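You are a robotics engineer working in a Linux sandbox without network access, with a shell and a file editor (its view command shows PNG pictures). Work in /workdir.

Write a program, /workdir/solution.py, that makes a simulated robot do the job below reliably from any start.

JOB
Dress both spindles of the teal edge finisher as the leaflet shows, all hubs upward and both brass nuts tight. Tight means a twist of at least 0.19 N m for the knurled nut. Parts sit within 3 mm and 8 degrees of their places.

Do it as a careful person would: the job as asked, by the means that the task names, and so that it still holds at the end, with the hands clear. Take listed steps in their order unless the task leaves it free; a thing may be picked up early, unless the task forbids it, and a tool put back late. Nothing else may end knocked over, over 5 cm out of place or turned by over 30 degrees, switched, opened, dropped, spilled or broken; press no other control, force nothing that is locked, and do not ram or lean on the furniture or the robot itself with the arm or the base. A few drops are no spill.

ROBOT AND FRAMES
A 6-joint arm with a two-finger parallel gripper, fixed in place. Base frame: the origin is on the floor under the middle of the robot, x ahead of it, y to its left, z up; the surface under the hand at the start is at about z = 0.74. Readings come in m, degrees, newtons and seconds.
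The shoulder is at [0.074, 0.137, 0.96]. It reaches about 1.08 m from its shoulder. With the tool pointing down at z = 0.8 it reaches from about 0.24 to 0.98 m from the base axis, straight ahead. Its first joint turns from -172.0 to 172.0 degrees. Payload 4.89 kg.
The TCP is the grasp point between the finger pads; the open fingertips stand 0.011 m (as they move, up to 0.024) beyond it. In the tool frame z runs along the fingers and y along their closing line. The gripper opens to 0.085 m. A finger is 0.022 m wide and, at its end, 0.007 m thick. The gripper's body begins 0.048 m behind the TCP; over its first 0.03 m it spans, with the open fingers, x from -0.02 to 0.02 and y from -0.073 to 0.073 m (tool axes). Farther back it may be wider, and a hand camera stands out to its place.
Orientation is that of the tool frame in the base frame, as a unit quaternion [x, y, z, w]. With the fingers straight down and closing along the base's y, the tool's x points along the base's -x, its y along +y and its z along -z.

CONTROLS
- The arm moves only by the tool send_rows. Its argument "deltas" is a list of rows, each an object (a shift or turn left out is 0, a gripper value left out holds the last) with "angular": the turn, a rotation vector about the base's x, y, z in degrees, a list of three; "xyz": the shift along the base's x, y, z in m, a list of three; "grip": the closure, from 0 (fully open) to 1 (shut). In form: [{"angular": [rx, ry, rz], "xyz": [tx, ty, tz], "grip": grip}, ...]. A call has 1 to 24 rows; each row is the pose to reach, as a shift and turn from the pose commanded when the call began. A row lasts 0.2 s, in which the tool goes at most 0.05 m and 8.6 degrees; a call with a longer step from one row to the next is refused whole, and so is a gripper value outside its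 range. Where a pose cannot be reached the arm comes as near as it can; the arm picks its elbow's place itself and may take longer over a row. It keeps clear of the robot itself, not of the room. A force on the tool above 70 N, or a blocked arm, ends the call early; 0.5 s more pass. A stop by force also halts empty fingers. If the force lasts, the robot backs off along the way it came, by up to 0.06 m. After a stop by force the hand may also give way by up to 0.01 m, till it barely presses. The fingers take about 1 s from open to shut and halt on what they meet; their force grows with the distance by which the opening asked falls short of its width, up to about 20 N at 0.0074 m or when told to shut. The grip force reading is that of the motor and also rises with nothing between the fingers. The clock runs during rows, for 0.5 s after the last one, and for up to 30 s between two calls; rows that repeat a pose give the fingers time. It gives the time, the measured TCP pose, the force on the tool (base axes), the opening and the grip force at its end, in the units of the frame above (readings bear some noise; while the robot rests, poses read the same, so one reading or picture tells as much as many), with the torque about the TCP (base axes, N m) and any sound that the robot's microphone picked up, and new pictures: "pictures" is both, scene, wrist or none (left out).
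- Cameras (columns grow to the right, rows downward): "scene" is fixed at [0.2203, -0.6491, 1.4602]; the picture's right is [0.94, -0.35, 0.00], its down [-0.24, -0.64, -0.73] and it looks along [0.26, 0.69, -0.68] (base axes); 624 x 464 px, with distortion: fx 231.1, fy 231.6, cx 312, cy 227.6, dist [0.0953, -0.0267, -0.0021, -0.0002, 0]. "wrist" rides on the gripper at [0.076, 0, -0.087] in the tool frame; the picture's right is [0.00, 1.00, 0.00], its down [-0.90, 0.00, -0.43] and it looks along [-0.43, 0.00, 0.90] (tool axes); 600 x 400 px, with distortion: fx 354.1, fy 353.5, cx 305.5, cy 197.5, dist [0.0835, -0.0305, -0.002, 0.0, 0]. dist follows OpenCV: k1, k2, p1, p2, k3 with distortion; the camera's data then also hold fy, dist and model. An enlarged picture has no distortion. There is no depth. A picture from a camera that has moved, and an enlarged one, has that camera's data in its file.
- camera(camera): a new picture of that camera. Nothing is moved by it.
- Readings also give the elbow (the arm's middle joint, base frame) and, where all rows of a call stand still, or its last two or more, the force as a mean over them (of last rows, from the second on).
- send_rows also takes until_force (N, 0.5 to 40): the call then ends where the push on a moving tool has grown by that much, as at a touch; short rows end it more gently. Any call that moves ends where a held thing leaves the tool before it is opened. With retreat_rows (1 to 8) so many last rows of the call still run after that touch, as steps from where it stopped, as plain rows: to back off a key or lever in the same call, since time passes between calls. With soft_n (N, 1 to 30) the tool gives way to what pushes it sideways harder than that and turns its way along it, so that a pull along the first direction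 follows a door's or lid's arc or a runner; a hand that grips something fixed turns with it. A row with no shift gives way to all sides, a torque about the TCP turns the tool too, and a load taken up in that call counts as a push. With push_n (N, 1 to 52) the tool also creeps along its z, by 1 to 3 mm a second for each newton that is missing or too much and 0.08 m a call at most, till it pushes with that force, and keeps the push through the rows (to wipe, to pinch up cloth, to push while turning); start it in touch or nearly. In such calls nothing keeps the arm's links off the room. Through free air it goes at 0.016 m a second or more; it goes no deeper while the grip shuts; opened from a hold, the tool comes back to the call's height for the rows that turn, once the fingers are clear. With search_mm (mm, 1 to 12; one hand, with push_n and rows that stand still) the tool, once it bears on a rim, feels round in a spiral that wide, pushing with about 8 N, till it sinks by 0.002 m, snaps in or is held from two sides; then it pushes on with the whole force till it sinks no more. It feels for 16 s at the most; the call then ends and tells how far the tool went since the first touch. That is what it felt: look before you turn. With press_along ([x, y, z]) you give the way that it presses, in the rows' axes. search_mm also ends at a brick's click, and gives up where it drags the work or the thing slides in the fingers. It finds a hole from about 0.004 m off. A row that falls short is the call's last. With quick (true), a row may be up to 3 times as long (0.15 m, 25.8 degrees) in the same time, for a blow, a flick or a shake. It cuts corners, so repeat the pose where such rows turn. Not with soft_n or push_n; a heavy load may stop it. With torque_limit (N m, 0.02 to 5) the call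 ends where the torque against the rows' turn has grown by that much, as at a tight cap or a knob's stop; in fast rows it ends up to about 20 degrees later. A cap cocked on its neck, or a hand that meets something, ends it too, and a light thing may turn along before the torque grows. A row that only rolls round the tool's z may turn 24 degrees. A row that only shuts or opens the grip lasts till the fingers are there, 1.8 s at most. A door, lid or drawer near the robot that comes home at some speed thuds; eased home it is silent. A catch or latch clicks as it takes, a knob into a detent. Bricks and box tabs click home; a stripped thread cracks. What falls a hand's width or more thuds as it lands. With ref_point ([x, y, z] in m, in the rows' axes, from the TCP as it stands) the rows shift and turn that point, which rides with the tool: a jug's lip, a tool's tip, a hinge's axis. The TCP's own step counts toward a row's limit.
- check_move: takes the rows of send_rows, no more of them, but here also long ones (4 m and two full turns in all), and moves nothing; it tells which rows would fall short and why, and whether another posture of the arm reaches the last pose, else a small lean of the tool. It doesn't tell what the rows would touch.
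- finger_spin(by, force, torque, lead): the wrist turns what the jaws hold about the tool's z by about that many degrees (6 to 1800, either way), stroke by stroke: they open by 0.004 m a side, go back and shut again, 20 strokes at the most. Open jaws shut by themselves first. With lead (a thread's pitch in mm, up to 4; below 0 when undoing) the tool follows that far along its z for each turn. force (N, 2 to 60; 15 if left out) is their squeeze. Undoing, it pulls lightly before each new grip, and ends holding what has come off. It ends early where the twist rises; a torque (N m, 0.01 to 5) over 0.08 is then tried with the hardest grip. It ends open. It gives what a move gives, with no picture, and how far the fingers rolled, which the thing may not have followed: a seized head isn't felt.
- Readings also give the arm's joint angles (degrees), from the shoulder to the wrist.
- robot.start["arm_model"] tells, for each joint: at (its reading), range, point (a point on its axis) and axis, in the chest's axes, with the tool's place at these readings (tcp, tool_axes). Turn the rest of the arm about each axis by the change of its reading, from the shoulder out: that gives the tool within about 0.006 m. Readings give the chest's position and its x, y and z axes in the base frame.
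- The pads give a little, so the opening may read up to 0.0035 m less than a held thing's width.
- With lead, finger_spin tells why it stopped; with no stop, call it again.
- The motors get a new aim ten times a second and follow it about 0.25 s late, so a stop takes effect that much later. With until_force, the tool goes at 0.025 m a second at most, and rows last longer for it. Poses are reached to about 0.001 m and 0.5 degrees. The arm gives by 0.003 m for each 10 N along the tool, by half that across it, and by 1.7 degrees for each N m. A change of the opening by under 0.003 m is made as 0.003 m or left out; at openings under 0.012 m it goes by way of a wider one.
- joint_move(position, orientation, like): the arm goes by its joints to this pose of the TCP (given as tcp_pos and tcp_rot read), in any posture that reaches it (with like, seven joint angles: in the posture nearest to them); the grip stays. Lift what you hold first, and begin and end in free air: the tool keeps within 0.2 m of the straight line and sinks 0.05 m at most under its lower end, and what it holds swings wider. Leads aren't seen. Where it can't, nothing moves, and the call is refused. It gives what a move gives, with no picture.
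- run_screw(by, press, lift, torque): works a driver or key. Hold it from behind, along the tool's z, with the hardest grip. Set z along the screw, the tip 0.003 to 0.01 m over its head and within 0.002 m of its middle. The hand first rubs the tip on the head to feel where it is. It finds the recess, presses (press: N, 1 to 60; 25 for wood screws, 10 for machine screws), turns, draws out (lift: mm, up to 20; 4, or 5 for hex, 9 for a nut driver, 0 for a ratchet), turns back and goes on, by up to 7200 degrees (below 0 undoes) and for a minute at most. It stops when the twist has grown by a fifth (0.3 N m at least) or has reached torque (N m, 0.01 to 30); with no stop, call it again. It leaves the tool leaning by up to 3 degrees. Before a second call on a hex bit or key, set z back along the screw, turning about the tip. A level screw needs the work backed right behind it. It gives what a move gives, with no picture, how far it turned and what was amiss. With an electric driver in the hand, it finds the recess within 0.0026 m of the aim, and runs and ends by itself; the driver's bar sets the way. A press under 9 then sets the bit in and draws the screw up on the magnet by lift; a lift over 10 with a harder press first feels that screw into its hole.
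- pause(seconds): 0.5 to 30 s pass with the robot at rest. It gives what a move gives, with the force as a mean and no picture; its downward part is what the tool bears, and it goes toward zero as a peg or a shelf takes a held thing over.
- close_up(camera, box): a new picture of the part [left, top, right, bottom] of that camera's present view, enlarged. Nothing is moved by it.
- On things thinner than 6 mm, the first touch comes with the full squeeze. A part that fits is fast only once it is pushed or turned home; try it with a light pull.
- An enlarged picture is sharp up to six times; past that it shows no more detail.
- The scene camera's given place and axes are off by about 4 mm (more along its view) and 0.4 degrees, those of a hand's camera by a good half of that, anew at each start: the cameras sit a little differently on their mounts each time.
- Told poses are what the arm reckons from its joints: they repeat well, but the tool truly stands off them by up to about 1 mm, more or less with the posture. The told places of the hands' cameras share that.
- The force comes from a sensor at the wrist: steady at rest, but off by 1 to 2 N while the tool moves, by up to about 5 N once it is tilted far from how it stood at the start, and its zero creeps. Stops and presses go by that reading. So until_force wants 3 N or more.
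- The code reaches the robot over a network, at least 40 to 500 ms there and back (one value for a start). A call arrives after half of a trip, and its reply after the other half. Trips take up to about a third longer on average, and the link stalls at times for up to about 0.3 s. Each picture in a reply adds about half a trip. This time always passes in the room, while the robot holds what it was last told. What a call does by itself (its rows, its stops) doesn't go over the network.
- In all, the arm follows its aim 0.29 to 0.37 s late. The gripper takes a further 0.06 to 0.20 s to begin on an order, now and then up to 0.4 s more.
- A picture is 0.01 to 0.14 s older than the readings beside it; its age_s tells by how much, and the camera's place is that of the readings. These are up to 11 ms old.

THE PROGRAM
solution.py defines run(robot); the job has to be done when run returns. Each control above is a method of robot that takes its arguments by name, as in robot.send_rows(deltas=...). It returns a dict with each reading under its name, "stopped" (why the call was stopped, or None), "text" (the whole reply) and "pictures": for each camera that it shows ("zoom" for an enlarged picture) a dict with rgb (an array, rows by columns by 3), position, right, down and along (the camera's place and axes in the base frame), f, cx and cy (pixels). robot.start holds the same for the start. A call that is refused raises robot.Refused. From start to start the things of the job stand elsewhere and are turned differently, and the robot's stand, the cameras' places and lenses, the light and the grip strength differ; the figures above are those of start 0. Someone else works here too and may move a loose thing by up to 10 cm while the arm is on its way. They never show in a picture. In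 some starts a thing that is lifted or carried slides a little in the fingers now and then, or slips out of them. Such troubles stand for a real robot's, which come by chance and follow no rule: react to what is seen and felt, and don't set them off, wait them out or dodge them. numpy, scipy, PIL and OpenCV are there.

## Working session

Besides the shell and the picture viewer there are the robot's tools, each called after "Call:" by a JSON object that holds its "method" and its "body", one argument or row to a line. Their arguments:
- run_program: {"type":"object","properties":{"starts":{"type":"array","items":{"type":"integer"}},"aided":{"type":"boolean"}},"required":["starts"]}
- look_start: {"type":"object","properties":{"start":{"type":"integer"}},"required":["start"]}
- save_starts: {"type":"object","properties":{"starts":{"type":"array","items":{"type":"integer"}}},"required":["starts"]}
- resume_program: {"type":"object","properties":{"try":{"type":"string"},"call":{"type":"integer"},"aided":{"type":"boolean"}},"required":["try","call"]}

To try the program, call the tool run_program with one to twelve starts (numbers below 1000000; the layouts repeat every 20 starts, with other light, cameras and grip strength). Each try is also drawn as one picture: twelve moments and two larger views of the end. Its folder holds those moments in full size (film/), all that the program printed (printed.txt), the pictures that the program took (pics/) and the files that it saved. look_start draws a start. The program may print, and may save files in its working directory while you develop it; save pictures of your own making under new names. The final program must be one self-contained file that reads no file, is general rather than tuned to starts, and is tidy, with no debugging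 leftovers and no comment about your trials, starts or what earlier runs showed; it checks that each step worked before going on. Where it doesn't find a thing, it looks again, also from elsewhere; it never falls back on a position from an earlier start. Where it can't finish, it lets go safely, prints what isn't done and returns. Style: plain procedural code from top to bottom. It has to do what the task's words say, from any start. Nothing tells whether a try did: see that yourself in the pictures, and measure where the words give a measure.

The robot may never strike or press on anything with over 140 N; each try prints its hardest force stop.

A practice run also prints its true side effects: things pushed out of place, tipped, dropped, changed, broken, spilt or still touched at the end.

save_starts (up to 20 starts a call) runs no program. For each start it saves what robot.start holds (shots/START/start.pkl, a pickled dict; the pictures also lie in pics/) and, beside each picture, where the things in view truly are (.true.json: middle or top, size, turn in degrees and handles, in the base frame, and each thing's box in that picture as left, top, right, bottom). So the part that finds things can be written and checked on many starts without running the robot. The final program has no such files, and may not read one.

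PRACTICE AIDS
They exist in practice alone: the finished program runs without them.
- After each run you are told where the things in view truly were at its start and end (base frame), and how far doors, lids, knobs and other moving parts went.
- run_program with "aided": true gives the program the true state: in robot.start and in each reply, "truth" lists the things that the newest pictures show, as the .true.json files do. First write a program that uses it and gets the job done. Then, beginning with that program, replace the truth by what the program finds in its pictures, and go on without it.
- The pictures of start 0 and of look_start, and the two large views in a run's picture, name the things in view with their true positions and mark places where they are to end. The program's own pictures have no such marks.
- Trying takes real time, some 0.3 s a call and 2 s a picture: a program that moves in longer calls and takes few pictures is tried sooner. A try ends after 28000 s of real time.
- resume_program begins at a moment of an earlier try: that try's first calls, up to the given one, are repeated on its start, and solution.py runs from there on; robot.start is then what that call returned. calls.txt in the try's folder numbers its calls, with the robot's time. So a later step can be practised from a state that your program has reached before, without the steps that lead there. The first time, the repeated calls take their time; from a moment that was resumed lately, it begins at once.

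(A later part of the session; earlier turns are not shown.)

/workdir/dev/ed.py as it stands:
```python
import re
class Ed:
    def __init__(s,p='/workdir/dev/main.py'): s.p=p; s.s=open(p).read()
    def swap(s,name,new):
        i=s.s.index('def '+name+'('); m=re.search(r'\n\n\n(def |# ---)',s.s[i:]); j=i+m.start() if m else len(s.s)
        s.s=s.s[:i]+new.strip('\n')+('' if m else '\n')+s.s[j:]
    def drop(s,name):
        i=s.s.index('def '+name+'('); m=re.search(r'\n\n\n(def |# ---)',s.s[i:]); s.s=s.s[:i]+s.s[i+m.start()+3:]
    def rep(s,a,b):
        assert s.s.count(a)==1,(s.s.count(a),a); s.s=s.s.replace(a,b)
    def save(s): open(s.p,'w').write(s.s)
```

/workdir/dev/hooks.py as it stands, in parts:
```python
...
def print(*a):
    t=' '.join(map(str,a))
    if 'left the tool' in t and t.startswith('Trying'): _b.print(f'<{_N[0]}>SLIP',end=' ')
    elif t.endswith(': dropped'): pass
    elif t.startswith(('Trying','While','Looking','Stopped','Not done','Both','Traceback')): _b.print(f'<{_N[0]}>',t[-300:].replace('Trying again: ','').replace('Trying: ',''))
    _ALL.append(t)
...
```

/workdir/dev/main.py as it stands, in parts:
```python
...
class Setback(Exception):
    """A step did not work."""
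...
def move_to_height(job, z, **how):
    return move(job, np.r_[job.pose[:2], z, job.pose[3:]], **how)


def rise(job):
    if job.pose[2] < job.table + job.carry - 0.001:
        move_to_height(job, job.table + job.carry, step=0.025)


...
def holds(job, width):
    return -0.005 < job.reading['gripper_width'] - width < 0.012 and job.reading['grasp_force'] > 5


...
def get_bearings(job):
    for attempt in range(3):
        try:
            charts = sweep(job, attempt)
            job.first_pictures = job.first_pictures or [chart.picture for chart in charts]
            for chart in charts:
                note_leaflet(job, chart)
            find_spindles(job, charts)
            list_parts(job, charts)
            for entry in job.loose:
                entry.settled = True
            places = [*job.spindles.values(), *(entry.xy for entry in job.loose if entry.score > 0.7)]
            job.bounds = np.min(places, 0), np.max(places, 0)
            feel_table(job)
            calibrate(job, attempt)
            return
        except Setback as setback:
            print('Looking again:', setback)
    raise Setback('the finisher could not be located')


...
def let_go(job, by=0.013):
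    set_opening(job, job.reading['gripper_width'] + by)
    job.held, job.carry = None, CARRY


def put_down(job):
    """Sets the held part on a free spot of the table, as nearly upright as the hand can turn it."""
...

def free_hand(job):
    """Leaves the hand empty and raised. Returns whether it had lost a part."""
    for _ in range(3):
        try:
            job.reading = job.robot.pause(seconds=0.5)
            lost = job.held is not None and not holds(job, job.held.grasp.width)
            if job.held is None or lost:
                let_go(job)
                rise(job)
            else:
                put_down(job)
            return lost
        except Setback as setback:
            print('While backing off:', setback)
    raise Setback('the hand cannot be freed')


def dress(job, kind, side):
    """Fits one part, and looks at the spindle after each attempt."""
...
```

```bash
cd /workdir; for d in runs/033_*; do echo $d; grep " spin " $d/log.txt | sed -E 's/.*(stopped[^|]*)\|.*/\1/' | cut -c1-200; done | head -60; grep -v truth runs/033_start307/log.txt | sed -n '/\[146\]/,/===== cotton/p' | grep -E "Trying|=====|fit_pose|find_part|plan_grasp|height_on" | cut -c1-220
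```

```text
runs/033_start300
  [215] spin t: 520.1 | tcp_pos: [0.7177, 0.1244, 0.9073] | contact_force: [0.3, -0.5, 0.1] | mean force: [0.4, -0.85, 0.11] | wrist_torque: [0.07, 0.05, -0.01] | gripper_width: 0.0512 | grasp_force: 
  [216] spin t: 584.7 | tcp_pos: [0.7172, 0.1242, 0.9056] | contact_force: [0.1, -1.0, 0.5] | mean force: [0.13, -0.89, 0.37] | wrist_torque: [0.12, 0.03, -0.01] | gripper_width: 0.0512 | grasp_force:
  [217] spin t: 620.0 | tcp_pos: [0.7177, 0.1241, 0.9056] | contact_force: [0.3, -1.0, 0.2] | mean force: [0.42, -0.8, 0.26] | wrist_torque: [0.14, 0.06, 0.0] | gripper_width: 0.0512 | grasp_force: 0.
  [240] spin t: 728.3 | tcp_pos: [0.7175, -0.0253, 0.9148] | contact_force: [0.1, -0.6, -0.1] | mean force: [-0.4, -0.74, -0.04] | wrist_torque: [0.09, 0.01, 0.0] | gripper_width: 0.0512 | grasp_force
  [241] spin t: 792.0 | tcp_pos: [0.7176, -0.0259, 0.9128] | contact_force: [-0.2, -0.3, 0.2] | mean force: [-0.19, -0.3, 0.12] | wrist_torque: [0.02, -0.01, 0.0] | gripper_width: 0.0512 | grasp_force
  [242] spin t: 827.6 | tcp_pos: [0.7175, -0.0257, 0.9124] | contact_force: [-0.4, -0.8, 0.6] | mean force: [-0.21, -0.81, 0.58] | wrist_torque: [0.1, -0.04, 0.01] | gripper_width: 0.0512 | grasp_forc
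runs/033_start301
  [232] spin t: 579.9 | tcp_pos: [0.617, -0.0749, 0.9058] | contact_force: [0.3, -0.2, 0.7] | mean force: [0.36, -0.37, 0.83] | wrist_torque: [-0.01, 0.07, 0.0] | gripper_width: 0.0507 | grasp_force: 
  [233] spin t: 645.9 | tcp_pos: [0.6166, -0.0746, 0.9039] | contact_force: [0.2, 0.1, 0.5] | mean force: [0.2, -0.1, 0.36] | wrist_torque: [-0.04, 0.05, -0.01] | gripper_width: 0.0507 | grasp_force: 
  [234] spin t: 682.2 | tcp_pos: [0.6174, -0.0745, 0.9036] | contact_force: [0.7, 0.3, 1.2] | mean force: [0.89, 0.39, 1.07] | wrist_torque: [-0.09, 0.11, 0.02] | gripper_width: 0.0507 | grasp_force: 
  [257] spin t: 793.6 | tcp_pos: [0.6175, -0.2247, 0.9145] | contact_force: [-0.1, 0.2, 0.7] | mean force: [0.04, 0.14, 0.81] | wrist_torque: [-0.08, -0.01, 0.01] | gripper_width: 0.0511 | grasp_force
  [258] spin t: 859.7 | tcp_pos: [0.6171, -0.2245, 0.9116] | contact_force: [0.3, -0.2, 0.5] | mean force: [0.63, -0.12, 0.72] | wrist_torque: [0.01, 0.05, 0.0] | gripper_width: 0.0511 | grasp_force: 
  [259] spin t: 896.1 | tcp_pos: [0.6171, -0.2245, 0.9114] | contact_force: [0.9, 0.4, 0.7] | mean force: [0.61, 0.59, 0.6] | wrist_torque: [-0.08, 0.15, 0.0] | gripper_width: 0.0507 | grasp_force: 0.
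runs/033_start302
  [215] spin t: 513.3 | tcp_pos: [0.716, 0.0744, 0.9063] | contact_force: [0.7, 0.0, 0.4] | mean force: [0.27, -0.03, 0.47] | wrist_torque: [0.0, 0.11, 0.01] | gripper_width: 0.0508 | grasp_force: 0.0
  [216] spin t: 580.0 | tcp_pos: [0.7169, 0.0746, 0.9035] | contact_force: [0.3, -0.3, 0.2] | mean force: [0.11, -0.36, 0.28] | wrist_torque: [0.03, 0.05, -0.01] | gripper_width: 0.0508 | grasp_force:
  [217] spin t: 616.9 | tcp_pos: [0.717, 0.0747, 0.9028] | contact_force: [-0.2, 0.2, 0.1] | mean force: [0.18, -0.1, 0.12] | wrist_torque: [-0.02, -0.01, 0.0] | gripper_width: 0.0511 | grasp_force: 0
  [240] spin t: 726.2 | tcp_pos: [0.7165, -0.0749, 0.9149] | contact_force: [-0.3, 0.0, 0.1] | mean force: [0.36, -0.43, 0.2] | wrist_torque: [0.0, -0.02, 0.0] | gripper_width: 0.0508 | grasp_force: 0
  [241] spin t: 793.1 | tcp_pos: [0.7168, -0.0751, 0.9131] | contact_force: [0.4, 0.2, 0.6] | mean force: [0.42, 0.0, 0.33] | wrist_torque: [-0.03, 0.08, 0.01] | gripper_width: 0.0508 | grasp_force: 0
  [242] spin t: 829.6 | tcp_pos: [0.7168, -0.0751, 0.9131] | contact_force: [-0.2, -0.1, 0.1] | mean force: [0.1, -0.04, 0.03] | wrist_torque: [0.01, -0.01, 0.01] | gripper_width: 0.0508 | grasp_force
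runs/033_start303
  [215] spin t: 524.6 | tcp_pos: [0.7664, 0.026, 0.9031] | contact_force: [0.4, 0.0, 0.1] | mean force: [0.36, 0.05, 0.24] | wrist_torque: [-0.02, 0.05, 0.0] | gripper_width: 0.0513 | grasp_force: 0.1
  [216] spin t: 589.8 | tcp_pos: [0.7664, 0.0258, 0.8992] | contact_force: [0.4, -0.1, -0.2] | mean force: [0.41, -0.08, -0.13] | wrist_torque: [0.01, 0.06, 0.0] | gripper_width: 0.0508 | grasp_force:
  [217] spin t: 633.8 | tcp_pos: [0.7668, 0.026, 0.8988] | contact_force: [0.1, 0.7, 0.4] | mean force: [0.19, 0.54, 0.32] | wrist_torque: [-0.12, 0.01, 0.01] | gripper_width: 0.0508 | grasp_force: 0.
  [240] spin t: 742.4 | tcp_pos: [0.7669, -0.1243, 0.9145] | contact_force: [0.5, 1.2, -0.1] | mean force: [0.33, 1.22, -0.02] | wrist_torque: [-0.18, 0.06, 0.0] | gripper_width: 0.0513 | grasp_force:
  [241] spin t: 807.0 | tcp_pos: [0.7672, -0.1242, 0.9116] | contact_force: [0.9, 1.1, 0.2] | mean force: [0.83, 0.95, 0.12] | wrist_torque: [-0.17, 0.13, 0.0] | gripper_width: 0.0513 | grasp_force: 0
  [242] spin t: 842.9 | tcp_pos: [0.7671, -0.1241, 0.9107] | contact_force: [0.8, 0.8, 0.3] | mean force: [0.67, 0.79, 0.18] | wrist_torque: [-0.14, 0.13, 0.0] | gripper_width: 0.0513 | grasp_force: 0
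runs/033_start304
  [302] spin t: 712.4 | tcp_pos: [0.7172, 0.0741, 0.9064] | contact_force: [0.0, -1.2, 0.1] | mean force: [-0.13, -0.9, 0.22] | wrist_torque: [0.15, -0.01, 0.04] | gripper_width: 0.0513 | grasp_force:
  [303] spin t: 776.3 | tcp_pos: [0.7174, 0.0746, 0.9024] | contact_force: [-0.6, -1.2, 0.7] | mean force: [-0.71, -1.11, 0.54] | wrist_torque: [0.15, -0.12, 0.01] | gripper_width: 0.0513 | grasp_forc
  [304] spin t: 811.6 | tcp_pos: [0.7172, 0.0746, 0.9019] | contact_force: [-0.7, -0.5, 0.7] | mean force: [-0.43, -0.61, 0.49] | wrist_torque: [0.05, -0.14, 0.04] | gripper_width: 0.0513 | grasp_forc
  [327] spin t: 917.9 | tcp_pos: [0.7169, -0.0751, 0.9153] | contact_force: [-0.7, -1.1, 1.1] | mean force: [-0.45, -0.98, 0.82] | wrist_torque: [0.12, -0.12, 0.05] | gripper_width: 0.0513 | grasp_for
  [328] spin t: 982.4 | tcp_pos: [0.7174, -0.0756, 0.9121] | contact_force: [-0.6, -0.6, 0.6] | mean force: [-0.4, -0.64, 0.51] | wrist_torque: [0.07, -0.11, 0.03] | gripper_width: 0.0513 | grasp_forc
  [329] spin t: 1019.6 | tcp_pos: [0.7175, -0.0756, 0.9118] | contact_force: [-0.5, -0.7, 0.8] | mean force: [-0.45, -0.68, 0.77] | wrist_torque: [0.06, -0.09, 0.04] | gripper_width: 0.0513 | grasp_fo
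runs/033_start305
  [238] spin t: 520.3 | tcp_pos: [0.7672, 0.0749, 0.9058] | contact_force: [0.1, 0.5, -0.1] | mean force: [0.09, 0.36, -0.2] | wrist_torque: [-0.08, 0.0, 0.01] | gripper_width: 0.0507 | grasp_force: 0
  [239] spin t: 585.1 | tcp_pos: [0.7674, 0.0749, 0.9036] | contact_force: [-0.6, 0.5, -0.4] | mean force: [-0.59, 0.47, -0.48] | wrist_torque: [-0.08, -0.09, 0.01] | gripper_width: 0.0507 | grasp_for
  [240] spin t: 620.4 | tcp_pos: [0.7675, 0.0748, 0.9036] | contact_force: [-0.6, 0.6, 0.2] | mean force: [-0.48, 0.64, 0.16] | wrist_torque: [-0.08, -0.11, 0.01] | gripper_width: 0.0507 | grasp_force
  [263] spin t: 724.8 | tcp_pos: [0.7668, -0.075, 0.9141] | contact_force: [0.3, 0.0, 0.0] | mean force: [0.39, 0.11, 0.06] | wrist_torque: [0.0, 0.02, 0.02] | gripper_width: 0.0507 | grasp_force: 0.0
  [264] spin t: 789.0 | tcp_pos: [0.7666, -0.0756, 0.9116] | contact_force: [-0.1, 0.7, 0.3] | mean force: [-0.06, 0.86, 0.29] | wrist_torque: [-0.11, -0.03, 0.01] | gripper_width: 0.0507 | grasp_forc
  [265] spin t: 824.0 | tcp_pos: [0.7671, -0.0754, 0.9114] | contact_force: [-0.5, 0.7, -0.6] | mean force: [-0.48, 0.65, -0.26] | wrist_torque: [-0.1, -0.09, 0.01] | gripper_width: 0.0507 | grasp_for
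runs/033_start306
  [231] spin t: 528.6 | tcp_pos: [0.7669, -0.075, 0.9057] | contact_force: [0.0, -0.3, 0.7] | mean force: [-0.13, -0.45, 0.74] | wrist_torque: [0.08, 0.0, 0.02] | gripper_width: 0.0507 | grasp_force: 
  [232] spin t: 593.1 | tcp_pos: [0.7665, -0.0752, 0.9026] | contact_force: [-0.3, -0.9, 0.9] | mean force: [-0.15, -0.76, 0.82] | wrist_torque: [0.16, -0.04, 0.01] | gripper_width: 0.0507 | grasp_for
  [233] spin t: 628.6 | tcp_pos: [0.7669, -0.075, 0.9019] | contact_force: [0.1, -0.4, 0.6] | mean force: [-0.11, -0.46, 0.64] | wrist_torque: [0.09, 0.02, 0.01] | gripper_width: 0.0507 | grasp_force:
  [256] spin t: 734.4 | tcp_pos: [0.7667, -0.2252, 0.9121] | contact_force: [-0.1, -0.2, 0.9] | mean force: [-0.2, -0.54, 0.91] | wrist_torque: [0.06, -0.02, 0.01] | gripper_width: 0.0504 | grasp_forc
  [257] spin t: 799.8 | tcp_pos: [0.7666, -0.2251, 0.9084] | contact_force: [-0.5, -0.3, 1.2] | mean force: [-0.66, -0.17, 0.96] | wrist_torque: [0.07, -0.06, 0.0] | gripper_width: 0.0507 | grasp_forc
  [258] spin t: 834.7 | tcp_pos: [0.7666, -0.2252, 0.9072] | contact_force: [-0.5, -0.4, 1.4] | mean force: [-0.4, -0.19, 1.39] | wrist_torque: [0.08, -0.08, 0.02] | gripper_width: 0.0504 | grasp_forc
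runs/033_start307
  [383] spin t: 989.4 | tcp_pos: [0.8165, 0.0243, 0.907] | contact_force: [0.5, 0.0, 0.3] | mean force: [0.53, 0.36, 0.21] | wrist_torque: [-0.01, 0.11, 0.02] | gripper_width: 0.0508 | grasp_force: 0.
  [384] spin t: 1056.0 | tcp_pos: [0.8169, 0.0245, 0.9045] | contact_force: [0.3, 0.4, 0.4] | mean force: [0.29, 0.45, 0.26] | wrist_torque: [-0.05, 0.08, 0.04] | gripper_width: 0.0508 | grasp_force: 
  [385] spin t: 1092.3 | tcp_pos: [0.8174, 0.0246, 0.904] | contact_force: [0.2, 0.3, 0.6] | mean force: [0.31, 0.3, 0.48] | wrist_torque: [-0.05, 0.07, 0.02] | gripper_width: 0.0511 | grasp_force: 0.
  [408] spin t: 1209.4 | tcp_pos: [0.8169, -0.1254, 0.9111] | contact_force: [0.7, 0.7, 0.4] | mean force: [0.86, 0.46, 0.52] | wrist_torque: [-0.12, 0.12, 0.02] | gripper_width: 0.0508 | grasp_force:
  [409] spin t: 1275.8 | tcp_pos: [0.8167, -0.1257, 0.9072] | contact_force: [0.5, 0.1, 0.8] | mean force: [0.76, -0.04, 0.74] | wrist_torque: [-0.03, 0.11, 0.04] | gripper_width: 0.0508 | grasp_force
  [410] spin t: 1312.6 | tcp_pos: [0.8167, -0.1257, 0.907] | contact_force: [0.4, 0.6, 0.4] | mean force: [0.61, 0.7, 0.54] | wrist_torque: [-0.11, 0.09, 0.04] | gripper_width: 0.0508 | grasp_force: 0
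runs/033_start308
  [335] spin t: 802.4 | tcp_pos: [0.8173, -0.0254, 0.9062] | contact_force: [-0.8, 0.3, 0.2] | mean force: [-0.54, -0.05, 0.07] | wrist_torque: [-0.07, -0.14, 0.02] | gripper_width: 0.0512 | grasp_for
  [336] spin t: 867.8 | tcp_pos: [0.8172, -0.0253, 0.9031] | contact_force: [-1.1, -0.8, -0.5] | mean force: [-1.29, -0.95, -0.03] | wrist_torque: [0.08, -0.18, 0.03] | gripper_width: 0.0512 | grasp_f
  [337] spin t: 903.6 | tcp_pos: [0.8169, -0.0251, 0.9024] | contact_force: [-0.9, -0.6, 0.0] | mean force: [-0.93, -0.46, 0.15] | wrist_torque: [0.07, -0.17, 0.01] | gripper_width: 0.0512 | grasp_for
Trying again: stopped in row 7: the held thing left the tool; the commanded pose is now the measured one
  [152] height_on_spindle (cotton wheel, right) -> None
  [172] plan_grasp () -> (121.5000, ([0.989, -0.1792, 0.7812, 4.1292, 20.0, 0.0], 0.0360, 0.0480, 0.0055, [0.0, 0.0], (20.0000, 0), True))
  [172] plan_grasp () -> (25.5000, ([0.9083, -0.0803, 0.7665, -0.4099, 0.0, 0.0], 0.0340, 0.0460, 0.0080, [0.0, 0.0], (0.0000, 0), True))
  [181] fit_pose (cotton wheel) -> (0.8133, [0.7494, -0.3735, 0.7529], [-0.0196, -0.0059, 0.9998])
  [181] find_part (cotton wheel) -> {kind=cotton wheel, xy=[0.7494, -0.3735], floor=0.7399, axis=[0.0, 0.0, 1.0], spin=0, score=0.9425, settled=False, misses=0}
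  [181] plan_grasp () -> (0.0000, ([0.7494, -0.3735, 0.7809, -28.4495, 0.0, 0.0], 0.0360, 0.0480, 0.0055, [0.0, 0.0], (0.0000, 0), True))
Trying again: stopped in row 5: the held thing left the tool; the commanded pose is now the measured one
  [195] height_on_spindle (cotton wheel, right) -> None
  [215] plan_grasp () -> (121.5000, ([0.989, -0.1792, 0.7812, 4.1296, 20.0, 0.0], 0.0360, 0.0480, 0.0055, [0.0, 0.0], (20.0000, 0), True))
  [215] plan_grasp () -> (10.5000, ([0.9104, -0.0803, 0.7665, -0.3969, 0.0, 0.0], 0.0340, 0.0460, 0.0080, [0.0, 0.0], (0.0000, 0), True))
  [224] fit_pose (cotton wheel) -> (0.8054, [0.7693, -0.2997, 0.7523], [-0.0019, -0.0049, 1.0])
  [224] find_part (cotton wheel) -> {kind=cotton wheel, xy=[0.7693, -0.2997], floor=0.7399, axis=[0.0, 0.0, 1.0], spin=0, score=0.9441, settled=False, misses=0}
  [224] plan_grasp () -> (0.0000, ([0.7693, -0.2997, 0.7809, -22.9036, 0.0, 0.0], 0.0360, 0.0480, 0.0055, [0.0, 0.0], (0.0000, 0), True))
  [242] height_on_spindle (cotton wheel, right) -> 0.8159
===== felt wheel right t 589.3 call 242
  [242] plan_grasp () -> (3385.0000, ([0.9104, -0.0803, 0.7665, -5.3969, 0.0, 0.0], 0.0340, 0.0460, 0.0080, [0.0, 0.0], (0.0000, 0), True))
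  [242] plan_grasp () -> (10.5000, ([0.9104, -0.0803, 0.7665, -0.3969, 0.0, 0.0], 0.0340, 0.0460, 0.0080, [0.0, 0.0], (0.0000, 0), True))
  [246] find_part (nut) -> {kind=nut, xy=[0.9085, -0.0807], floor=0.7399, axis=[0.0, 0.0, 1.0], spin=0.0000, score=2.8329, settled=True, misses=0}
  [246] plan_grasp () -> (25.5000, ([0.9085, -0.0807, 0.7665, -0.4326, 0.0, 0.0], 0.0340, 0.0460, 0.0080, [0.0, 0.0], (0.0000, 0), True))
  [264] find_part (felt wheel) -> {kind=felt wheel, xy=[0.9896, -0.1774], floor=0.7399, axis=[0.0, 0.0, 1.0], spin=3.9438, score=0.9128, settled=True, misses=0}
  [264] plan_grasp () -> (122.0000, ([0.9864, -0.1779, 0.7812, 9.1973, 20.0, 0.0], 0.0360, 0.0480, 0.0055, [0.0, 0.0], (20.0000, 0), True))
  [281] find_part (felt wheel) -> {kind=felt wheel, xy=[0.6488, -0.1124], floor=0.7399, axis=[0.0, 0.0, 1.0], spin=-16.1031, score=2.0000, settled=True, misses=0}
  [281] plan_grasp () -> (0.0000, ([0.6488, -0.1124, 0.7789, -10.8109, 0.0, 0.0], 0.0360, 0.0480, 0.0055, [0.0, 0.0], (0.0000, 0), True))
  [299] height_on_spindle (felt wheel, right) -> 0.8439
===== spacer right t 725.0 call 299
  [299] plan_grasp () -> (0.0000, ([0.726, -0.292, 0.7665, -23.6745, 0.0, 0.0], 0.0340, 0.0460, 0.0080, [0.0, 0.0], (0.0000, 0), True))
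  [303] find_part (spacer) -> {kind=spacer, xy=[0.7339, -0.5114], floor=0.7399, axis=[0.0, 0.0, 1.0], spin=-23.7322, score=0.8571, settled=True, misses=0}
  [303] plan_grasp () -> (0.0000, ([0.7339, -0.5114, 0.7656, -37.19, 0.0, 0.0], 0.0260, 0.0380, 0.0055, [0.0, 0.0], (0.0000, 0), True))
Trying again: stopped in row 6: the held thing left the tool; the commanded pose is now the measured one
  [317] height_on_spindle (spacer, right) -> None
  [337] plan_grasp () -> (0.0000, ([0.726, -0.292, 0.7665, -23.6745, 0.0, 0.0], 0.0340, 0.0460, 0.0080, [0.0, 0.0], (0.0000, 0), True))
  [346] fit_pose (spacer) -> (0.7851, [0.7629, -0.3209, 0.7451], [-0.0007, -0.0036, 1.0])
  [346] find_part (spacer) -> {kind=spacer, xy=[0.7629, -0.3209], floor=0.7399, axis=[0.0, 0.0, 1.0], spin=0, score=0.8440, settled=False, misses=0}
  [346] plan_grasp () -> (10.0000, ([0.7629, -0.3209, 0.7656, -24.5405, 0.0, 0.0], 0.0260, 0.0380, 0.0055, [0.0, 0.0], (0.0000, 0), True))
  [364] height_on_spindle (spacer, right) -> 0.8699
===== nut left t 879.4 call 364
  [364] plan_grasp () -> (7.5000, ([0.7853, 0.1451, 0.7665, -63.6864, 0.0, 0.0], 0.0340, 0.0460, 0.0080, [0.0, 0.0], (0.0000, 0), True))
  [368] find_part (nut) -> {kind=nut, xy=[0.7259, -0.292], floor=0.7399, axis=[0.0, 0.0, 1.0], spin=0.0000, score=2.0000, settled=True, misses=0}
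  [368] plan_grasp () -> (0.0000, ([0.7259, -0.292, 0.7665, -23.6789, 0.0, 0.0], 0.0340, 0.0460, 0.0080, [0.0, 0.0], (0.0000, 0), True))
  [389] height_on_spindle (nut, left) -> 0.8749
===== nut right t 1097.6 call 389
  [393] find_part (nut) -> {kind=nut, xy=[0.7846, 0.1456], floor=0.7399, axis=[0.0, 0.0, 1.0], spin=0.0000, score=0.9005, settled=True, misses=0}
  [393] plan_grasp () -> (7.5000, ([0.7846, 0.1456, 0.7665, -63.6364, 0.0, 0.0], 0.0340, 0.0460, 0.0080, [0.0, 0.0], (0.0000, 0), True))
  [414] height_on_spindle (nut, right) -> 0.8829
```

View /workdir/runs/033_start308/film.png

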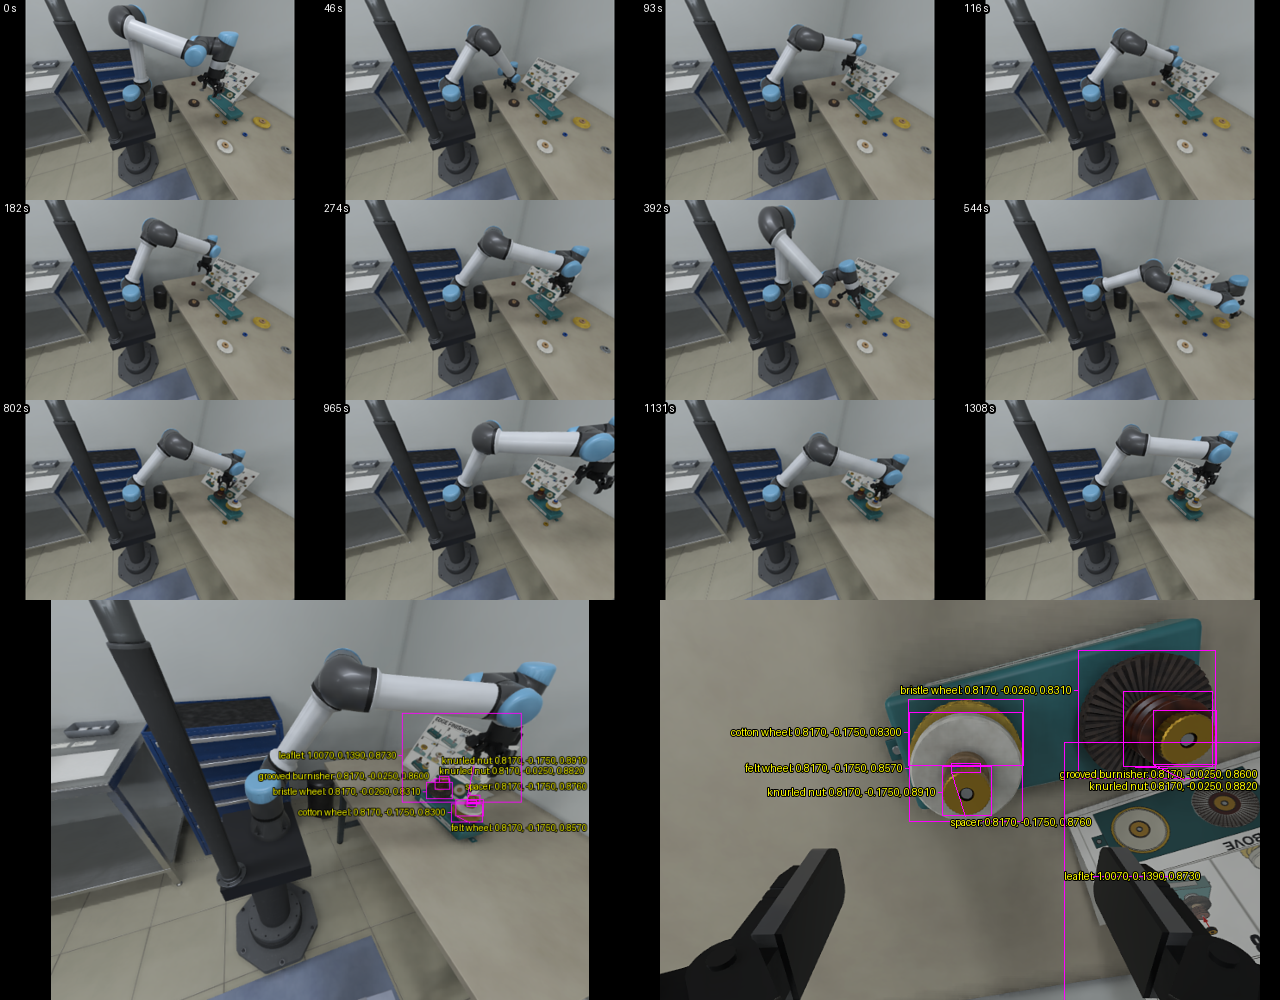

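```bash
cd /workdir && grep " spin " runs/033_start300/log.txt | tail -1; cat > dev/spins.sh <<'E'
for d in runs/$1_*; do printf "%s: " ${d#*start}; grep " spin " $d/log.txt | grep -o -E "rose to the torque|at about [0-9.]+ N m" | tr '\n' ';'; echo; done
E
sh dev/spins.sh 033
```

```text
  [242] spin t: 827.6 | tcp_pos: [0.7175, -0.0257, 0.9124] | contact_force: [-0.4, -0.8, 0.6] | mean force: [-0.21, -0.81, 0.58] | wrist_torque: [0.1, -0.04, 0.01] | gripper_width: 0.0512 | grasp_force: 0.1 | fingers rolled: 182.0 | strokes: 4 | stopped: the twist at the wrist rose to the torque asked for
300: rose to the torque;rose to the torque;
301: rose to the torque;rose to the torque;
302: rose to the torque;rose to the torque;
303: rose to the torque;rose to the torque;
304: rose to the torque;rose to the torque;
305: rose to the torque;rose to the torque;
306: rose to the torque;rose to the torque;
307: rose to the torque;rose to the torque;
308: rose to the torque;rose to the torque;
309: rose to the torque;rose to the torque;
```

Call:
{"method": "run_program", "body": {
  "starts": [310,311,312,313,314,315,316,317,318,319]
}}

```text
start 310: the program ran to its end; ended at 823 s after 270 calls; force stops 0; side effects: none; picture: runs/034_start310/film.png
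truly, at the start (base frame, m): steel flange middle [0.589, 0.325, 0.747], turned 151.0 degrees; bristle wheel middle [0.58, 0.1, 0.755], turned -97.0 degrees; grooved burnisher middle [0.665, 0.454, 0.754], turned -37.0 degrees; steel flange middle [0.598, -0.122, 0.747], turned 172.0 degrees; cotton wheel middle [0.696, -0.485, 0.754], turned -92.0 degrees; felt wheel middle [0.687, -0.294, 0.753], turned -97.0 degrees; spacer middle [0.57, -0.324, 0.746], turned 101.0 degrees; knurled nut middle [0.531, 0.22, 0.748], turned 48.0 degrees; knurled nut middle [0.583, -0.013, 0.748], turned -164.0 degrees
truly, at the end (base frame, m): bristle wheel middle [0.717, 0.075, 0.831], turned -90.0 degrees; grooved burnisher middle [0.717, 0.075, 0.86], turned -90.0 degrees; cotton wheel middle [0.717, -0.075, 0.83], turned -90.0 degrees; felt wheel middle [0.717, -0.075, 0.857], turned -90.0 degrees; spacer middle [0.717, -0.075, 0.876], turned 150.0 degrees; knurled nut middle [0.717, -0.075, 0.891], turned 21.0 degrees; knurled nut middle [0.717, 0.075, 0.882], turned -145.0 degrees
<139> the cotton wheel is not between the fingers
<270> Both spindles are dressed and both nuts are tight.

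start 311: the program ran to its end; ended at 967 s after 325 calls; force stops 0; side effects: none; picture: runs/034_start311/film.png
truly, at the start (base frame, m): steel flange middle [0.882, 0.302, 0.747], turned 141.0 degrees; bristle wheel middle [0.767, 0.247, 0.755], turned -107.0 degrees; grooved burnisher middle [0.57, -0.091, 0.754], turned 62.0 degrees; steel flange middle [0.704, -0.084, 0.747], turned 10.0 degrees; cotton wheel middle [0.922, -0.381, 0.754], turned -79.0 degrees; felt wheel middle [0.677, -0.346, 0.753], turned 47.0 degrees; spacer middle [0.647, -0.545, 0.746], turned -179.0 degrees; knurled nut middle [0.948, -0.103, 0.748], turned 6.0 degrees; knurled nut middle [0.72, -0.185, 0.748], turned -101.0 degrees
truly, at the end (base frame, m): bristle wheel middle [0.817, -0.025, 0.831], turned -150.0 degrees; grooved burnisher middle [0.817, -0.025, 0.86], turned 90.0 degrees; cotton wheel middle [0.817, -0.175, 0.83], turned -90.0 degrees; felt wheel middle [0.817, -0.175, 0.857], turned 90.0 degrees; spacer middle [0.817, -0.175, 0.876], turned -150.0 degrees; knurled nut middle [0.817, -0.175, 0.891], turned 151.0 degrees; knurled nut middle [0.817, -0.025, 0.882], turned -91.0 degrees
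<269>SLIP <325> Both spindles are dressed and both nuts are tight.

start 312: the program ran to its end; ended at 942 s after 288 calls; force stops 0; side effects: none; picture: runs/034_start312/film.png
truly, at the start (base frame, m): steel flange middle [0.612, 0.418, 0.747], turned 111.0 degrees; bristle wheel middle [0.621, -0.038, 0.755], turned 128.0 degrees; grooved burnisher middle [0.647, 0.132, 0.754], turned -132.0 degrees; steel flange middle [0.687, -0.271, 0.747], turned -83.0 degrees; cotton wheel middle [0.875, -0.38, 0.754], turned 126.0 degrees; felt wheel middle [0.891, -0.192, 0.753], turned 131.0 degrees; spacer middle [0.773, -0.228, 0.746], turned 114.0 degrees; knurled nut middle [0.568, 0.113, 0.748], turned 22.0 degrees; knurled nut middle [0.585, -0.359, 0.748], turned 157.0 degrees
truly, at the end (base frame, m): bristle wheel middle [0.767, 0.075, 0.831], turned 150.0 degrees; grooved burnisher middle [0.767, 0.075, 0.86], turned -150.0 degrees; cotton wheel middle [0.767, -0.075, 0.83], turned 150.0 degrees; felt wheel middle [0.767, -0.075, 0.857], turned 150.0 degrees; spacer middle [0.767, -0.075, 0.876], turned 150.0 degrees; knurled nut middle [0.767, 0.075, 0.882], turned 24.0 degrees; knurled nut middle [0.767, -0.075, 0.891], turned -167.0 degrees
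<51> the flange is not between the fingers
<288> Both spindles are dressed and both nuts are tight.

start 313: the program ran to its end; ended at 882 s after 276 calls; force stops 0; side effects: none; picture: runs/034_start313/film.png
truly, at the start (base frame, m): steel flange middle [0.867, 0.181, 0.747], turned -114.0 degrees; bristle wheel middle [0.805, 0.343, 0.755], turned 51.0 degrees; grooved burnisher middle [0.619, 0.386, 0.754], turned 159.0 degrees; steel flange middle [0.664, -0.225, 0.747], turned 51.0 degrees; cotton wheel middle [0.885, -0.011, 0.754], turned -166.0 degrees; felt wheel middle [0.544, -0.045, 0.753], turned 142.0 degrees; spacer middle [0.758, -0.264, 0.746], turned -106.0 degrees; knurled nut middle [0.592, 0.076, 0.748], turned -46.0 degrees; knurled nut middle [0.545, -0.198, 0.748], turned -175.0 degrees
truly, at the end (base frame, m): bristle wheel middle [0.717, 0.075, 0.831], turned 30.0 degrees; grooved burnisher middle [0.717, 0.075, 0.86], turned 150.0 degrees; cotton wheel middle [0.717, -0.075, 0.83], turned -150.0 degrees; felt wheel middle [0.717, -0.075, 0.857], turned 150.0 degrees; spacer middle [0.717, -0.075, 0.876], turned -90.0 degrees; knurled nut middle [0.717, 0.075, 0.882], turned -37.0 degrees; knurled nut middle [0.717, -0.075, 0.891], turned -150.0 degrees
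<139> the cotton wheel is not between the fingers
<276> Both spindles are dressed and both nuts are tight.

start 314: the program ran to its end; ended at 859 s after 264 calls; force stops 0; side effects: none; picture: runs/034_start314/film.png
truly, at the start (base frame, m): steel flange middle [0.595, 0.365, 0.747], turned 66.0 degrees; bristle wheel middle [0.848, 0.229, 0.755], turned 11.0 degrees; grooved burnisher middle [0.849, 0.348, 0.754], turned -35.0 degrees; steel flange middle [0.738, -0.535, 0.747], turned 89.0 degrees; cotton wheel middle [0.856, -0.348, 0.754], turned -105.0 degrees; felt wheel middle [0.943, -0.029, 0.753], turned 68.0 degrees; spacer middle [0.547, -0.066, 0.746], turned -6.0 degrees; knurled nut middle [0.619, 0.008, 0.748], turned 72.0 degrees; knurled nut middle [0.61, -0.398, 0.748], turned 154.0 degrees
truly, at the end (base frame, m): bristle wheel middle [0.767, 0.025, 0.831], turned -30.0 degrees; grooved burnisher middle [0.767, 0.025, 0.86], turned -30.0 degrees; cotton wheel middle [0.767, -0.126, 0.83], turned -90.0 degrees; felt wheel middle [0.767, -0.125, 0.857], turned 30.0 degrees; spacer middle [0.767, -0.125, 0.876], turned -30.0 degrees; knurled nut middle [0.767, 0.025, 0.882], turned 86.0 degrees; knurled nut middle [0.767, -0.125, 0.891], turned -176.0 degrees
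<264> Both spindles are dressed and both nuts are tight.

start 315: the program ran to its end; ended at 942 s after 271 calls; force stops 0; side effects: none; picture: runs/034_start315/film.png
truly, at the start (base frame, m): steel flange middle [0.879, 0.015, 0.747], turned -95.0 degrees; bristle wheel middle [0.744, 0.311, 0.755], turned 27.0 degrees; grooved burnisher middle [0.854, 0.179, 0.754], turned 29.0 degrees; steel flange middle [0.74, -0.214, 0.747], turned -15.0 degrees; cotton wheel middle [0.709, -0.418, 0.754], turned 167.0 degrees; felt wheel middle [0.502, -0.1, 0.753], turned -136.0 degrees; spacer middle [0.81, -0.222, 0.746], turned -92.0 degrees; knurled nut middle [0.567, 0.188, 0.748], turned 149.0 degrees; knurled nut middle [0.648, 0.02, 0.748], turned -84.0 degrees
truly, at the end (base frame, m): bristle wheel middle [0.767, 0.075, 0.831], turned -30.0 degrees; grooved burnisher middle [0.767, 0.075, 0.86], turned 30.0 degrees; cotton wheel middle [0.767, -0.075, 0.83], turned -150.0 degrees; felt wheel middle [0.767, -0.075, 0.857], turned -150.0 degrees; spacer middle [0.767, -0.075, 0.876], turned -90.0 degrees; knurled nut middle [0.767, 0.075, 0.882], turned 141.0 degrees; knurled nut middle [0.767, -0.075, 0.891], turned -85.0 degrees
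<95> the bristle wheel is not between the fingers
<271> Both spindles are dressed and both nuts are tight.

start 316: the program ran to its end; ended at 834 s after 264 calls; force stops 0; side effects: none; picture: runs/034_start316/film.png
truly, at the start (base frame, m): steel flange middle [0.64, -0.011, 0.747], turned -52.0 degrees; bristle wheel middle [0.75, 0.203, 0.755], turned -155.0 degrees; grooved burnisher middle [0.686, 0.316, 0.754], turned -2.0 degrees; steel flange middle [0.677, -0.467, 0.747], turned -79.0 degrees; cotton wheel middle [0.554, -0.14, 0.754], turned -66.0 degrees; felt wheel middle [0.916, -0.176, 0.753], turned 50.0 degrees; spacer middle [0.746, -0.231, 0.746], turned 16.0 degrees; knurled nut middle [0.929, -0.009, 0.748], turned -180.0 degrees; knurled nut middle [0.671, -0.386, 0.748], turned 69.0 degrees
truly, at the end (base frame, m): bristle wheel middle [0.767, 0.025, 0.831], turned -149.0 degrees; grooved burnisher middle [0.767, 0.025, 0.86], turned -30.0 degrees; cotton wheel middle [0.767, -0.125, 0.83], turned -90.0 degrees; felt wheel middle [0.767, -0.125, 0.857], turned 30.0 degrees; spacer middle [0.767, -0.125, 0.876], turned 90.0 degrees; knurled nut middle [0.767, 0.025, 0.882], turned 175.0 degrees; knurled nut middle [0.767, -0.125, 0.891], turned 91.0 degrees
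<264> Both spindles are dressed and both nuts are tight.

start 317: the program ran to its end; ended at 949 s after 264 calls; force stops 0; side effects: none; picture: runs/034_start317/film.png
truly, at the start (base frame, m): steel flange middle [0.587, 0.007, 0.747], turned 169.0 degrees; bristle wheel middle [0.551, 0.171, 0.755], turned 58.0 degrees; grooved burnisher middle [0.652, 0.347, 0.754], turned 37.0 degrees; steel flange middle [0.624, -0.323, 0.747], turned 30.0 degrees; cotton wheel middle [0.961, -0.341, 0.754], turned 171.0 degrees; felt wheel middle [0.553, -0.114, 0.753], turned -48.0 degrees; spacer middle [0.841, -0.185, 0.746], turned 66.0 degrees; knurled nut middle [0.921, 0.094, 0.748], turned -73.0 degrees; knurled nut middle [0.76, -0.232, 0.748], turned 15.0 degrees
truly, at the end (base frame, m): bristle wheel middle [0.767, 0.075, 0.831], turned 30.0 degrees; grooved burnisher middle [0.767, 0.075, 0.86], turned 30.0 degrees; cotton wheel middle [0.767, -0.075, 0.83], turned -150.0 degrees; felt wheel middle [0.767, -0.075, 0.857], turned -30.0 degrees; spacer middle [0.767, -0.075, 0.876], turned 150.0 degrees; knurled nut middle [0.767, -0.075, 0.891], turned -98.0 degrees; knurled nut middle [0.767, 0.075, 0.882], turned 46.0 degrees
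<264> Both spindles are dressed and both nuts are tight.

start 318: the program ran to its end; ended at 857 s after 247 calls; force stops 0; side effects: none; picture: runs/034_start318/film.png
truly, at the start (base frame, m): steel flange middle [0.531, -0.055, 0.747], turned 23.0 degrees; bristle wheel middle [0.591, 0.293, 0.755], turned -144.0 degrees; grooved burnisher middle [0.795, -0.017, 0.754], turned -175.0 degrees; steel flange middle [0.495, 0.126, 0.747], turned -64.0 degrees; cotton wheel middle [0.493, -0.222, 0.754], turned -158.0 degrees; felt wheel middle [0.787, -0.15, 0.753], turned 3.0 degrees; spacer middle [0.635, -0.379, 0.746], turned 53.0 degrees; knurled nut middle [0.7, 0.327, 0.748], turned -92.0 degrees; knurled nut middle [0.882, -0.073, 0.748], turned -158.0 degrees
truly, at the end (base frame, m): bristle wheel middle [0.667, 0.075, 0.831], turned -150.0 degrees; grooved burnisher middle [0.667, 0.075, 0.86], turned -150.0 degrees; cotton wheel middle [0.667, -0.075, 0.83], turned -150.0 degrees; felt wheel middle [0.667, -0.075, 0.857], turned 34.0 degrees; spacer middle [0.667, -0.075, 0.876], turned 90.0 degrees; knurled nut middle [0.667, -0.075, 0.891], turned -117.0 degrees; knurled nut middle [0.667, 0.075, 0.882], turned -136.0 degrees
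<247> Both spindles are dressed and both nuts are tight.

start 319: the program ran to its end; ended at 1013 s after 308 calls; force stops 0; side effects: none; picture: runs/034_start319/film.png
truly, at the start (base frame, m): steel flange middle [0.945, -0.048, 0.747], turned 116.0 degrees; bristle wheel middle [0.737, 0.097, 0.755], turned -112.0 degrees; grooved burnisher middle [0.748, 0.219, 0.754], turned 43.0 degrees; steel flange middle [0.678, -0.16, 0.747], turned 53.0 degrees; cotton wheel middle [0.837, -0.378, 0.754], turned 98.0 degrees; felt wheel middle [0.695, -0.327, 0.753], turned -145.0 degrees; spacer middle [0.71, -0.463, 0.746], turned 121.0 degrees; knurled nut middle [0.774, 0.366, 0.748], turned -145.0 degrees; knurled nut middle [0.921, -0.164, 0.748], turned 125.0 degrees
truly, at the end (base frame, m): bristle wheel middle [0.817, -0.025, 0.831], turned -150.0 degrees; grooved burnisher middle [0.817, -0.025, 0.86], turned 30.0 degrees; cotton wheel middle [0.817, -0.175, 0.83], turned 90.0 degrees; felt wheel middle [0.817, -0.175, 0.857], turned -150.0 degrees; spacer middle [0.817, -0.175, 0.876], turned 150.0 degrees; knurled nut middle [0.817, -0.175, 0.891], turned 175.0 degrees; knurled nut middle [0.817, -0.025, 0.882], turned -57.0 degrees
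<268> the nut is not between the fingers
<308> Both spindles are dressed and both nuts are tight.
```

```bash
cd /workdir && sh dev/spins.sh 034; cat > dev/margins.py <<'E'
import sys,glob,re,collections,numpy as np
S=collections.defaultdict(list)
for pat in sys.argv[1:]:
  for f in sorted(glob.glob(f'runs/{pat}_*/log.txt')):
    st=f.split('start')[1][:3]; kind='cal'; bo=fo=None
    for l in open(f):
        if l.startswith('====='): kind=' '.join(l.split()[1:-5])
        m=re.search(r'best_outline .*, ([-\d.]+)\)$',l)
        if m: bo=float(m[1])
        m=re.search(r'fit_outline .*, ([-\d.]+)\)$',l)
        if m:
            fo=float(m[1])
            if kind=='cal': S['cal match'].append((bo,st))
        if 'measure_held' in l: S['held match '+kind].append((bo,st)); S['held share '+kind].append((fo,st))
        if 'measure_flat () -> True' in l: S['flat share'].append((fo,st))
        if 'measure_flat () -> False' in l: S['flat FALSE share (neg)'].append((-fo,st))
        if 'height_on_spindle' in l:
            if 'None' in l: S['absent (neg) '+kind].append((-bo,st))
            else: S['present '+kind].append((bo,st))
        m=re.search(r'fit_pose \((.*)\) -> \(([-\d.]+)',l)
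        if m: S['pose '+m[1]].append((float(m[2]),st))
        if l.startswith('Looking'): print(st,l.strip())
        m=re.search(r'\{kind=([a-z ]+), .*score=([\d.]+)',l)
        if m and 'find_part' in l: S['score '+m[1]].append((float(m[2]),st))
for k in sorted(S): print(f'{k:28s}',len(S[k]),' '.join(f'{v:.2f}@{s}' for v,s in sorted(S[k])[:4]))
E
python3 dev/margins.py 033 034
```

```text
310: rose to the torque;rose to the torque;
311: rose to the torque;rose to the torque;
312: rose to the torque;rose to the torque;
313: rose to the torque;rose to the torque;
314: rose to the torque;rose to the torque;
315: rose to the torque;rose to the torque;
316: rose to the torque;rose to the torque;
317: rose to the torque;rose to the torque;
318: rose to the torque;rose to the torque;
319: rose to the torque;rose to the torque;
absent (neg) bristle wheel   1 -0.09@315
absent (neg) burnisher       1 -0.16@305
absent (neg) cotton wheel    5 -0.08@304 -0.07@313 -0.07@307 -0.07@307
absent (neg) flange          4 -0.13@308 -0.13@308 -0.11@304 -0.11@312
absent (neg) nut             5 -0.73@309 -0.61@311 -0.52@308 -0.50@308
absent (neg) spacer          1 -0.13@307
cal match                    160 0.63@310 0.69@314 0.69@315 0.70@319
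flat FALSE share (neg)       8 -0.44@304 -0.44@305 -0.44@315 -0.41@312
flat share                   382 0.89@318 0.94@300 0.94@306 0.94@313
held match bristle wheel     20 0.96@306 0.97@310 0.97@318 0.97@304
held match burnisher         22 0.98@306 0.98@318 0.98@314 0.98@302
held match cotton wheel      20 0.96@306 0.96@314 0.97@312 0.98@300
held match felt wheel        21 0.96@318 0.96@306 0.96@314 0.97@312
held match flange            41 0.76@318 0.77@307 0.78@302 0.79@306
held match nut               40 0.75@304 0.77@318 0.77@310 0.78@316
held match spacer            21 0.75@318 0.79@314 0.81@313 0.82@304
held share bristle wheel     20 0.96@309 0.98@301 1.00@300 1.00@302
held share burnisher         22 0.98@300 1.00@301 1.00@302 1.00@303
held share cotton wheel      20 0.98@312 1.00@300 1.00@301 1.00@302
held share felt wheel        21 1.00@300 1.00@301 1.00@302 1.00@303
held share flange            41 0.94@306 0.94@318 0.96@302 0.96@307
held share nut               40 0.92@310 0.92@314 0.92@318 0.93@304
held share spacer            21 0.91@313 0.94@314 0.98@318 0.98@319
pose bristle wheel           1 0.61@315
pose burnisher               1 0.65@305
pose cotton wheel            6 0.18@313 0.71@304 0.75@310 0.75@313
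pose flange                  4 0.61@304 0.69@312 0.70@308 0.72@308
pose nut                     5 0.73@309 0.75@319 0.77@311 0.77@308
pose spacer                  1 0.79@307
present bristle wheel        20 0.66@314 0.67@306 0.69@310 0.70@304
present burnisher            20 0.61@314 0.61@310 0.63@306 0.65@304
present cotton wheel         20 0.50@314 0.51@318 0.54@306 0.57@304
present felt wheel           20 0.52@314 0.54@306 0.54@300 0.59@318
present flange               40 0.44@306 0.45@314 0.46@314 0.47@318
present nut                  40 0.82@314 0.83@314 0.84@301 0.85@301
present spacer               20 0.49@314 0.57@306 0.60@318 0.60@304
score bristle wheel          21 0.91@319 0.94@314 0.94@310 0.95@307
score burnisher              21 0.83@305 0.91@315 0.91@305 0.91@311
score cotton wheel           31 0.87@307 0.92@317 0.92@308 0.93@311
score felt wheel             23 0.90@309 0.91@306 0.91@308 0.91@311
score flange                 47 0.91@304 0.91@302 0.92@309 0.92@315
score nut                    48 0.88@309 0.88@314 0.88@317 0.88@308
score spacer                 22 0.81@316 0.83@311 0.84@307 0.84@319
```

```bash
cd /workdir && python3 - <<'E'
import sys; sys.path.insert(0,'dev')
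from ed import Ed
e=Ed()
e.swap('free_hand','''
def free_hand(job):
    """Leaves the hand empty and raised. Returns whether a part has to be looked for."""
    for attempt in range(5):
        try:
            held, job.reading = job.held, job.robot.pause(seconds=0.5)
            if held and holds(job, held.grasp.width):
                if attempt < 3:
                    put_down(job)
                    return False
                move_to_height(job, job.table, step=0.003, touch=4)  # onto whatever lies below
            let_go(job)
            rise(job)
            return held is not None
        except Setback as setback:
            print('While backing off:', setback)
    raise Setback('the hand cannot be freed')
''')
e.rep('''        except Setback as setback:
            print('Trying again:', setback)''','''        except (Setback, job.robot.Refused) as setback:
            print('Trying again:', setback)''')
e.rep('''    except Setback as setback:
        print('Stopped:', setback)''','''    except (Setback, robot.Refused) as setback:
        print('Stopped:', setback)''')
e.save()
import ast,re
s=open('dev/main.py').read(); t=ast.parse(s)
names=set()
for n in t.body:
    if isinstance(n,(ast.FunctionDef,ast.ClassDef)): names.add(n.name)
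    elif isinstance(n,ast.Assign): names|={x.id for tg in n.targets for x in ast.walk(tg) if isinstance(x,ast.Name)}
    elif isinstance(n,(ast.Import,ast.ImportFrom)): names|={(a.asname or a.name) for a in n.names}
print('unused',[n for n in names if len(re.findall(r'\b'+n+r'\b',s))<2])
for f in [n for n in t.body if isinstance(n,ast.FunctionDef)]:
    st={x.id for x in ast.walk(f) if isinstance(x,ast.Name) and isinstance(x.ctx,ast.Store)}|{a.arg for a in f.args.args}
    ld={x.id for x in ast.walk(f) if isinstance(x,ast.Name) and isinstance(x.ctx,ast.Load)}
    if st-ld-{'_'}: print(f.name,st-ld)
for i,l in enumerate(s.split('\n'),1):
    if len(l)>120: print(i,len(l),l)
E
```

```text
unused ['run']
629 123             blocks += [(distance < part.radius, entry.floor + part.disc), (distance < part.hub, entry.floor + part.height)]
701 121                 np.r_[along_sight(view, centre, centre[2] + shift), 0, 0, 0] for shift in np.linspace(-0.009, 0.009, 7)])
774 121     forearm = np.array([[*radius * direction(angle), -0.065] for radius in (0.025, 0.06) for angle in range(0, 360, 30)])
```

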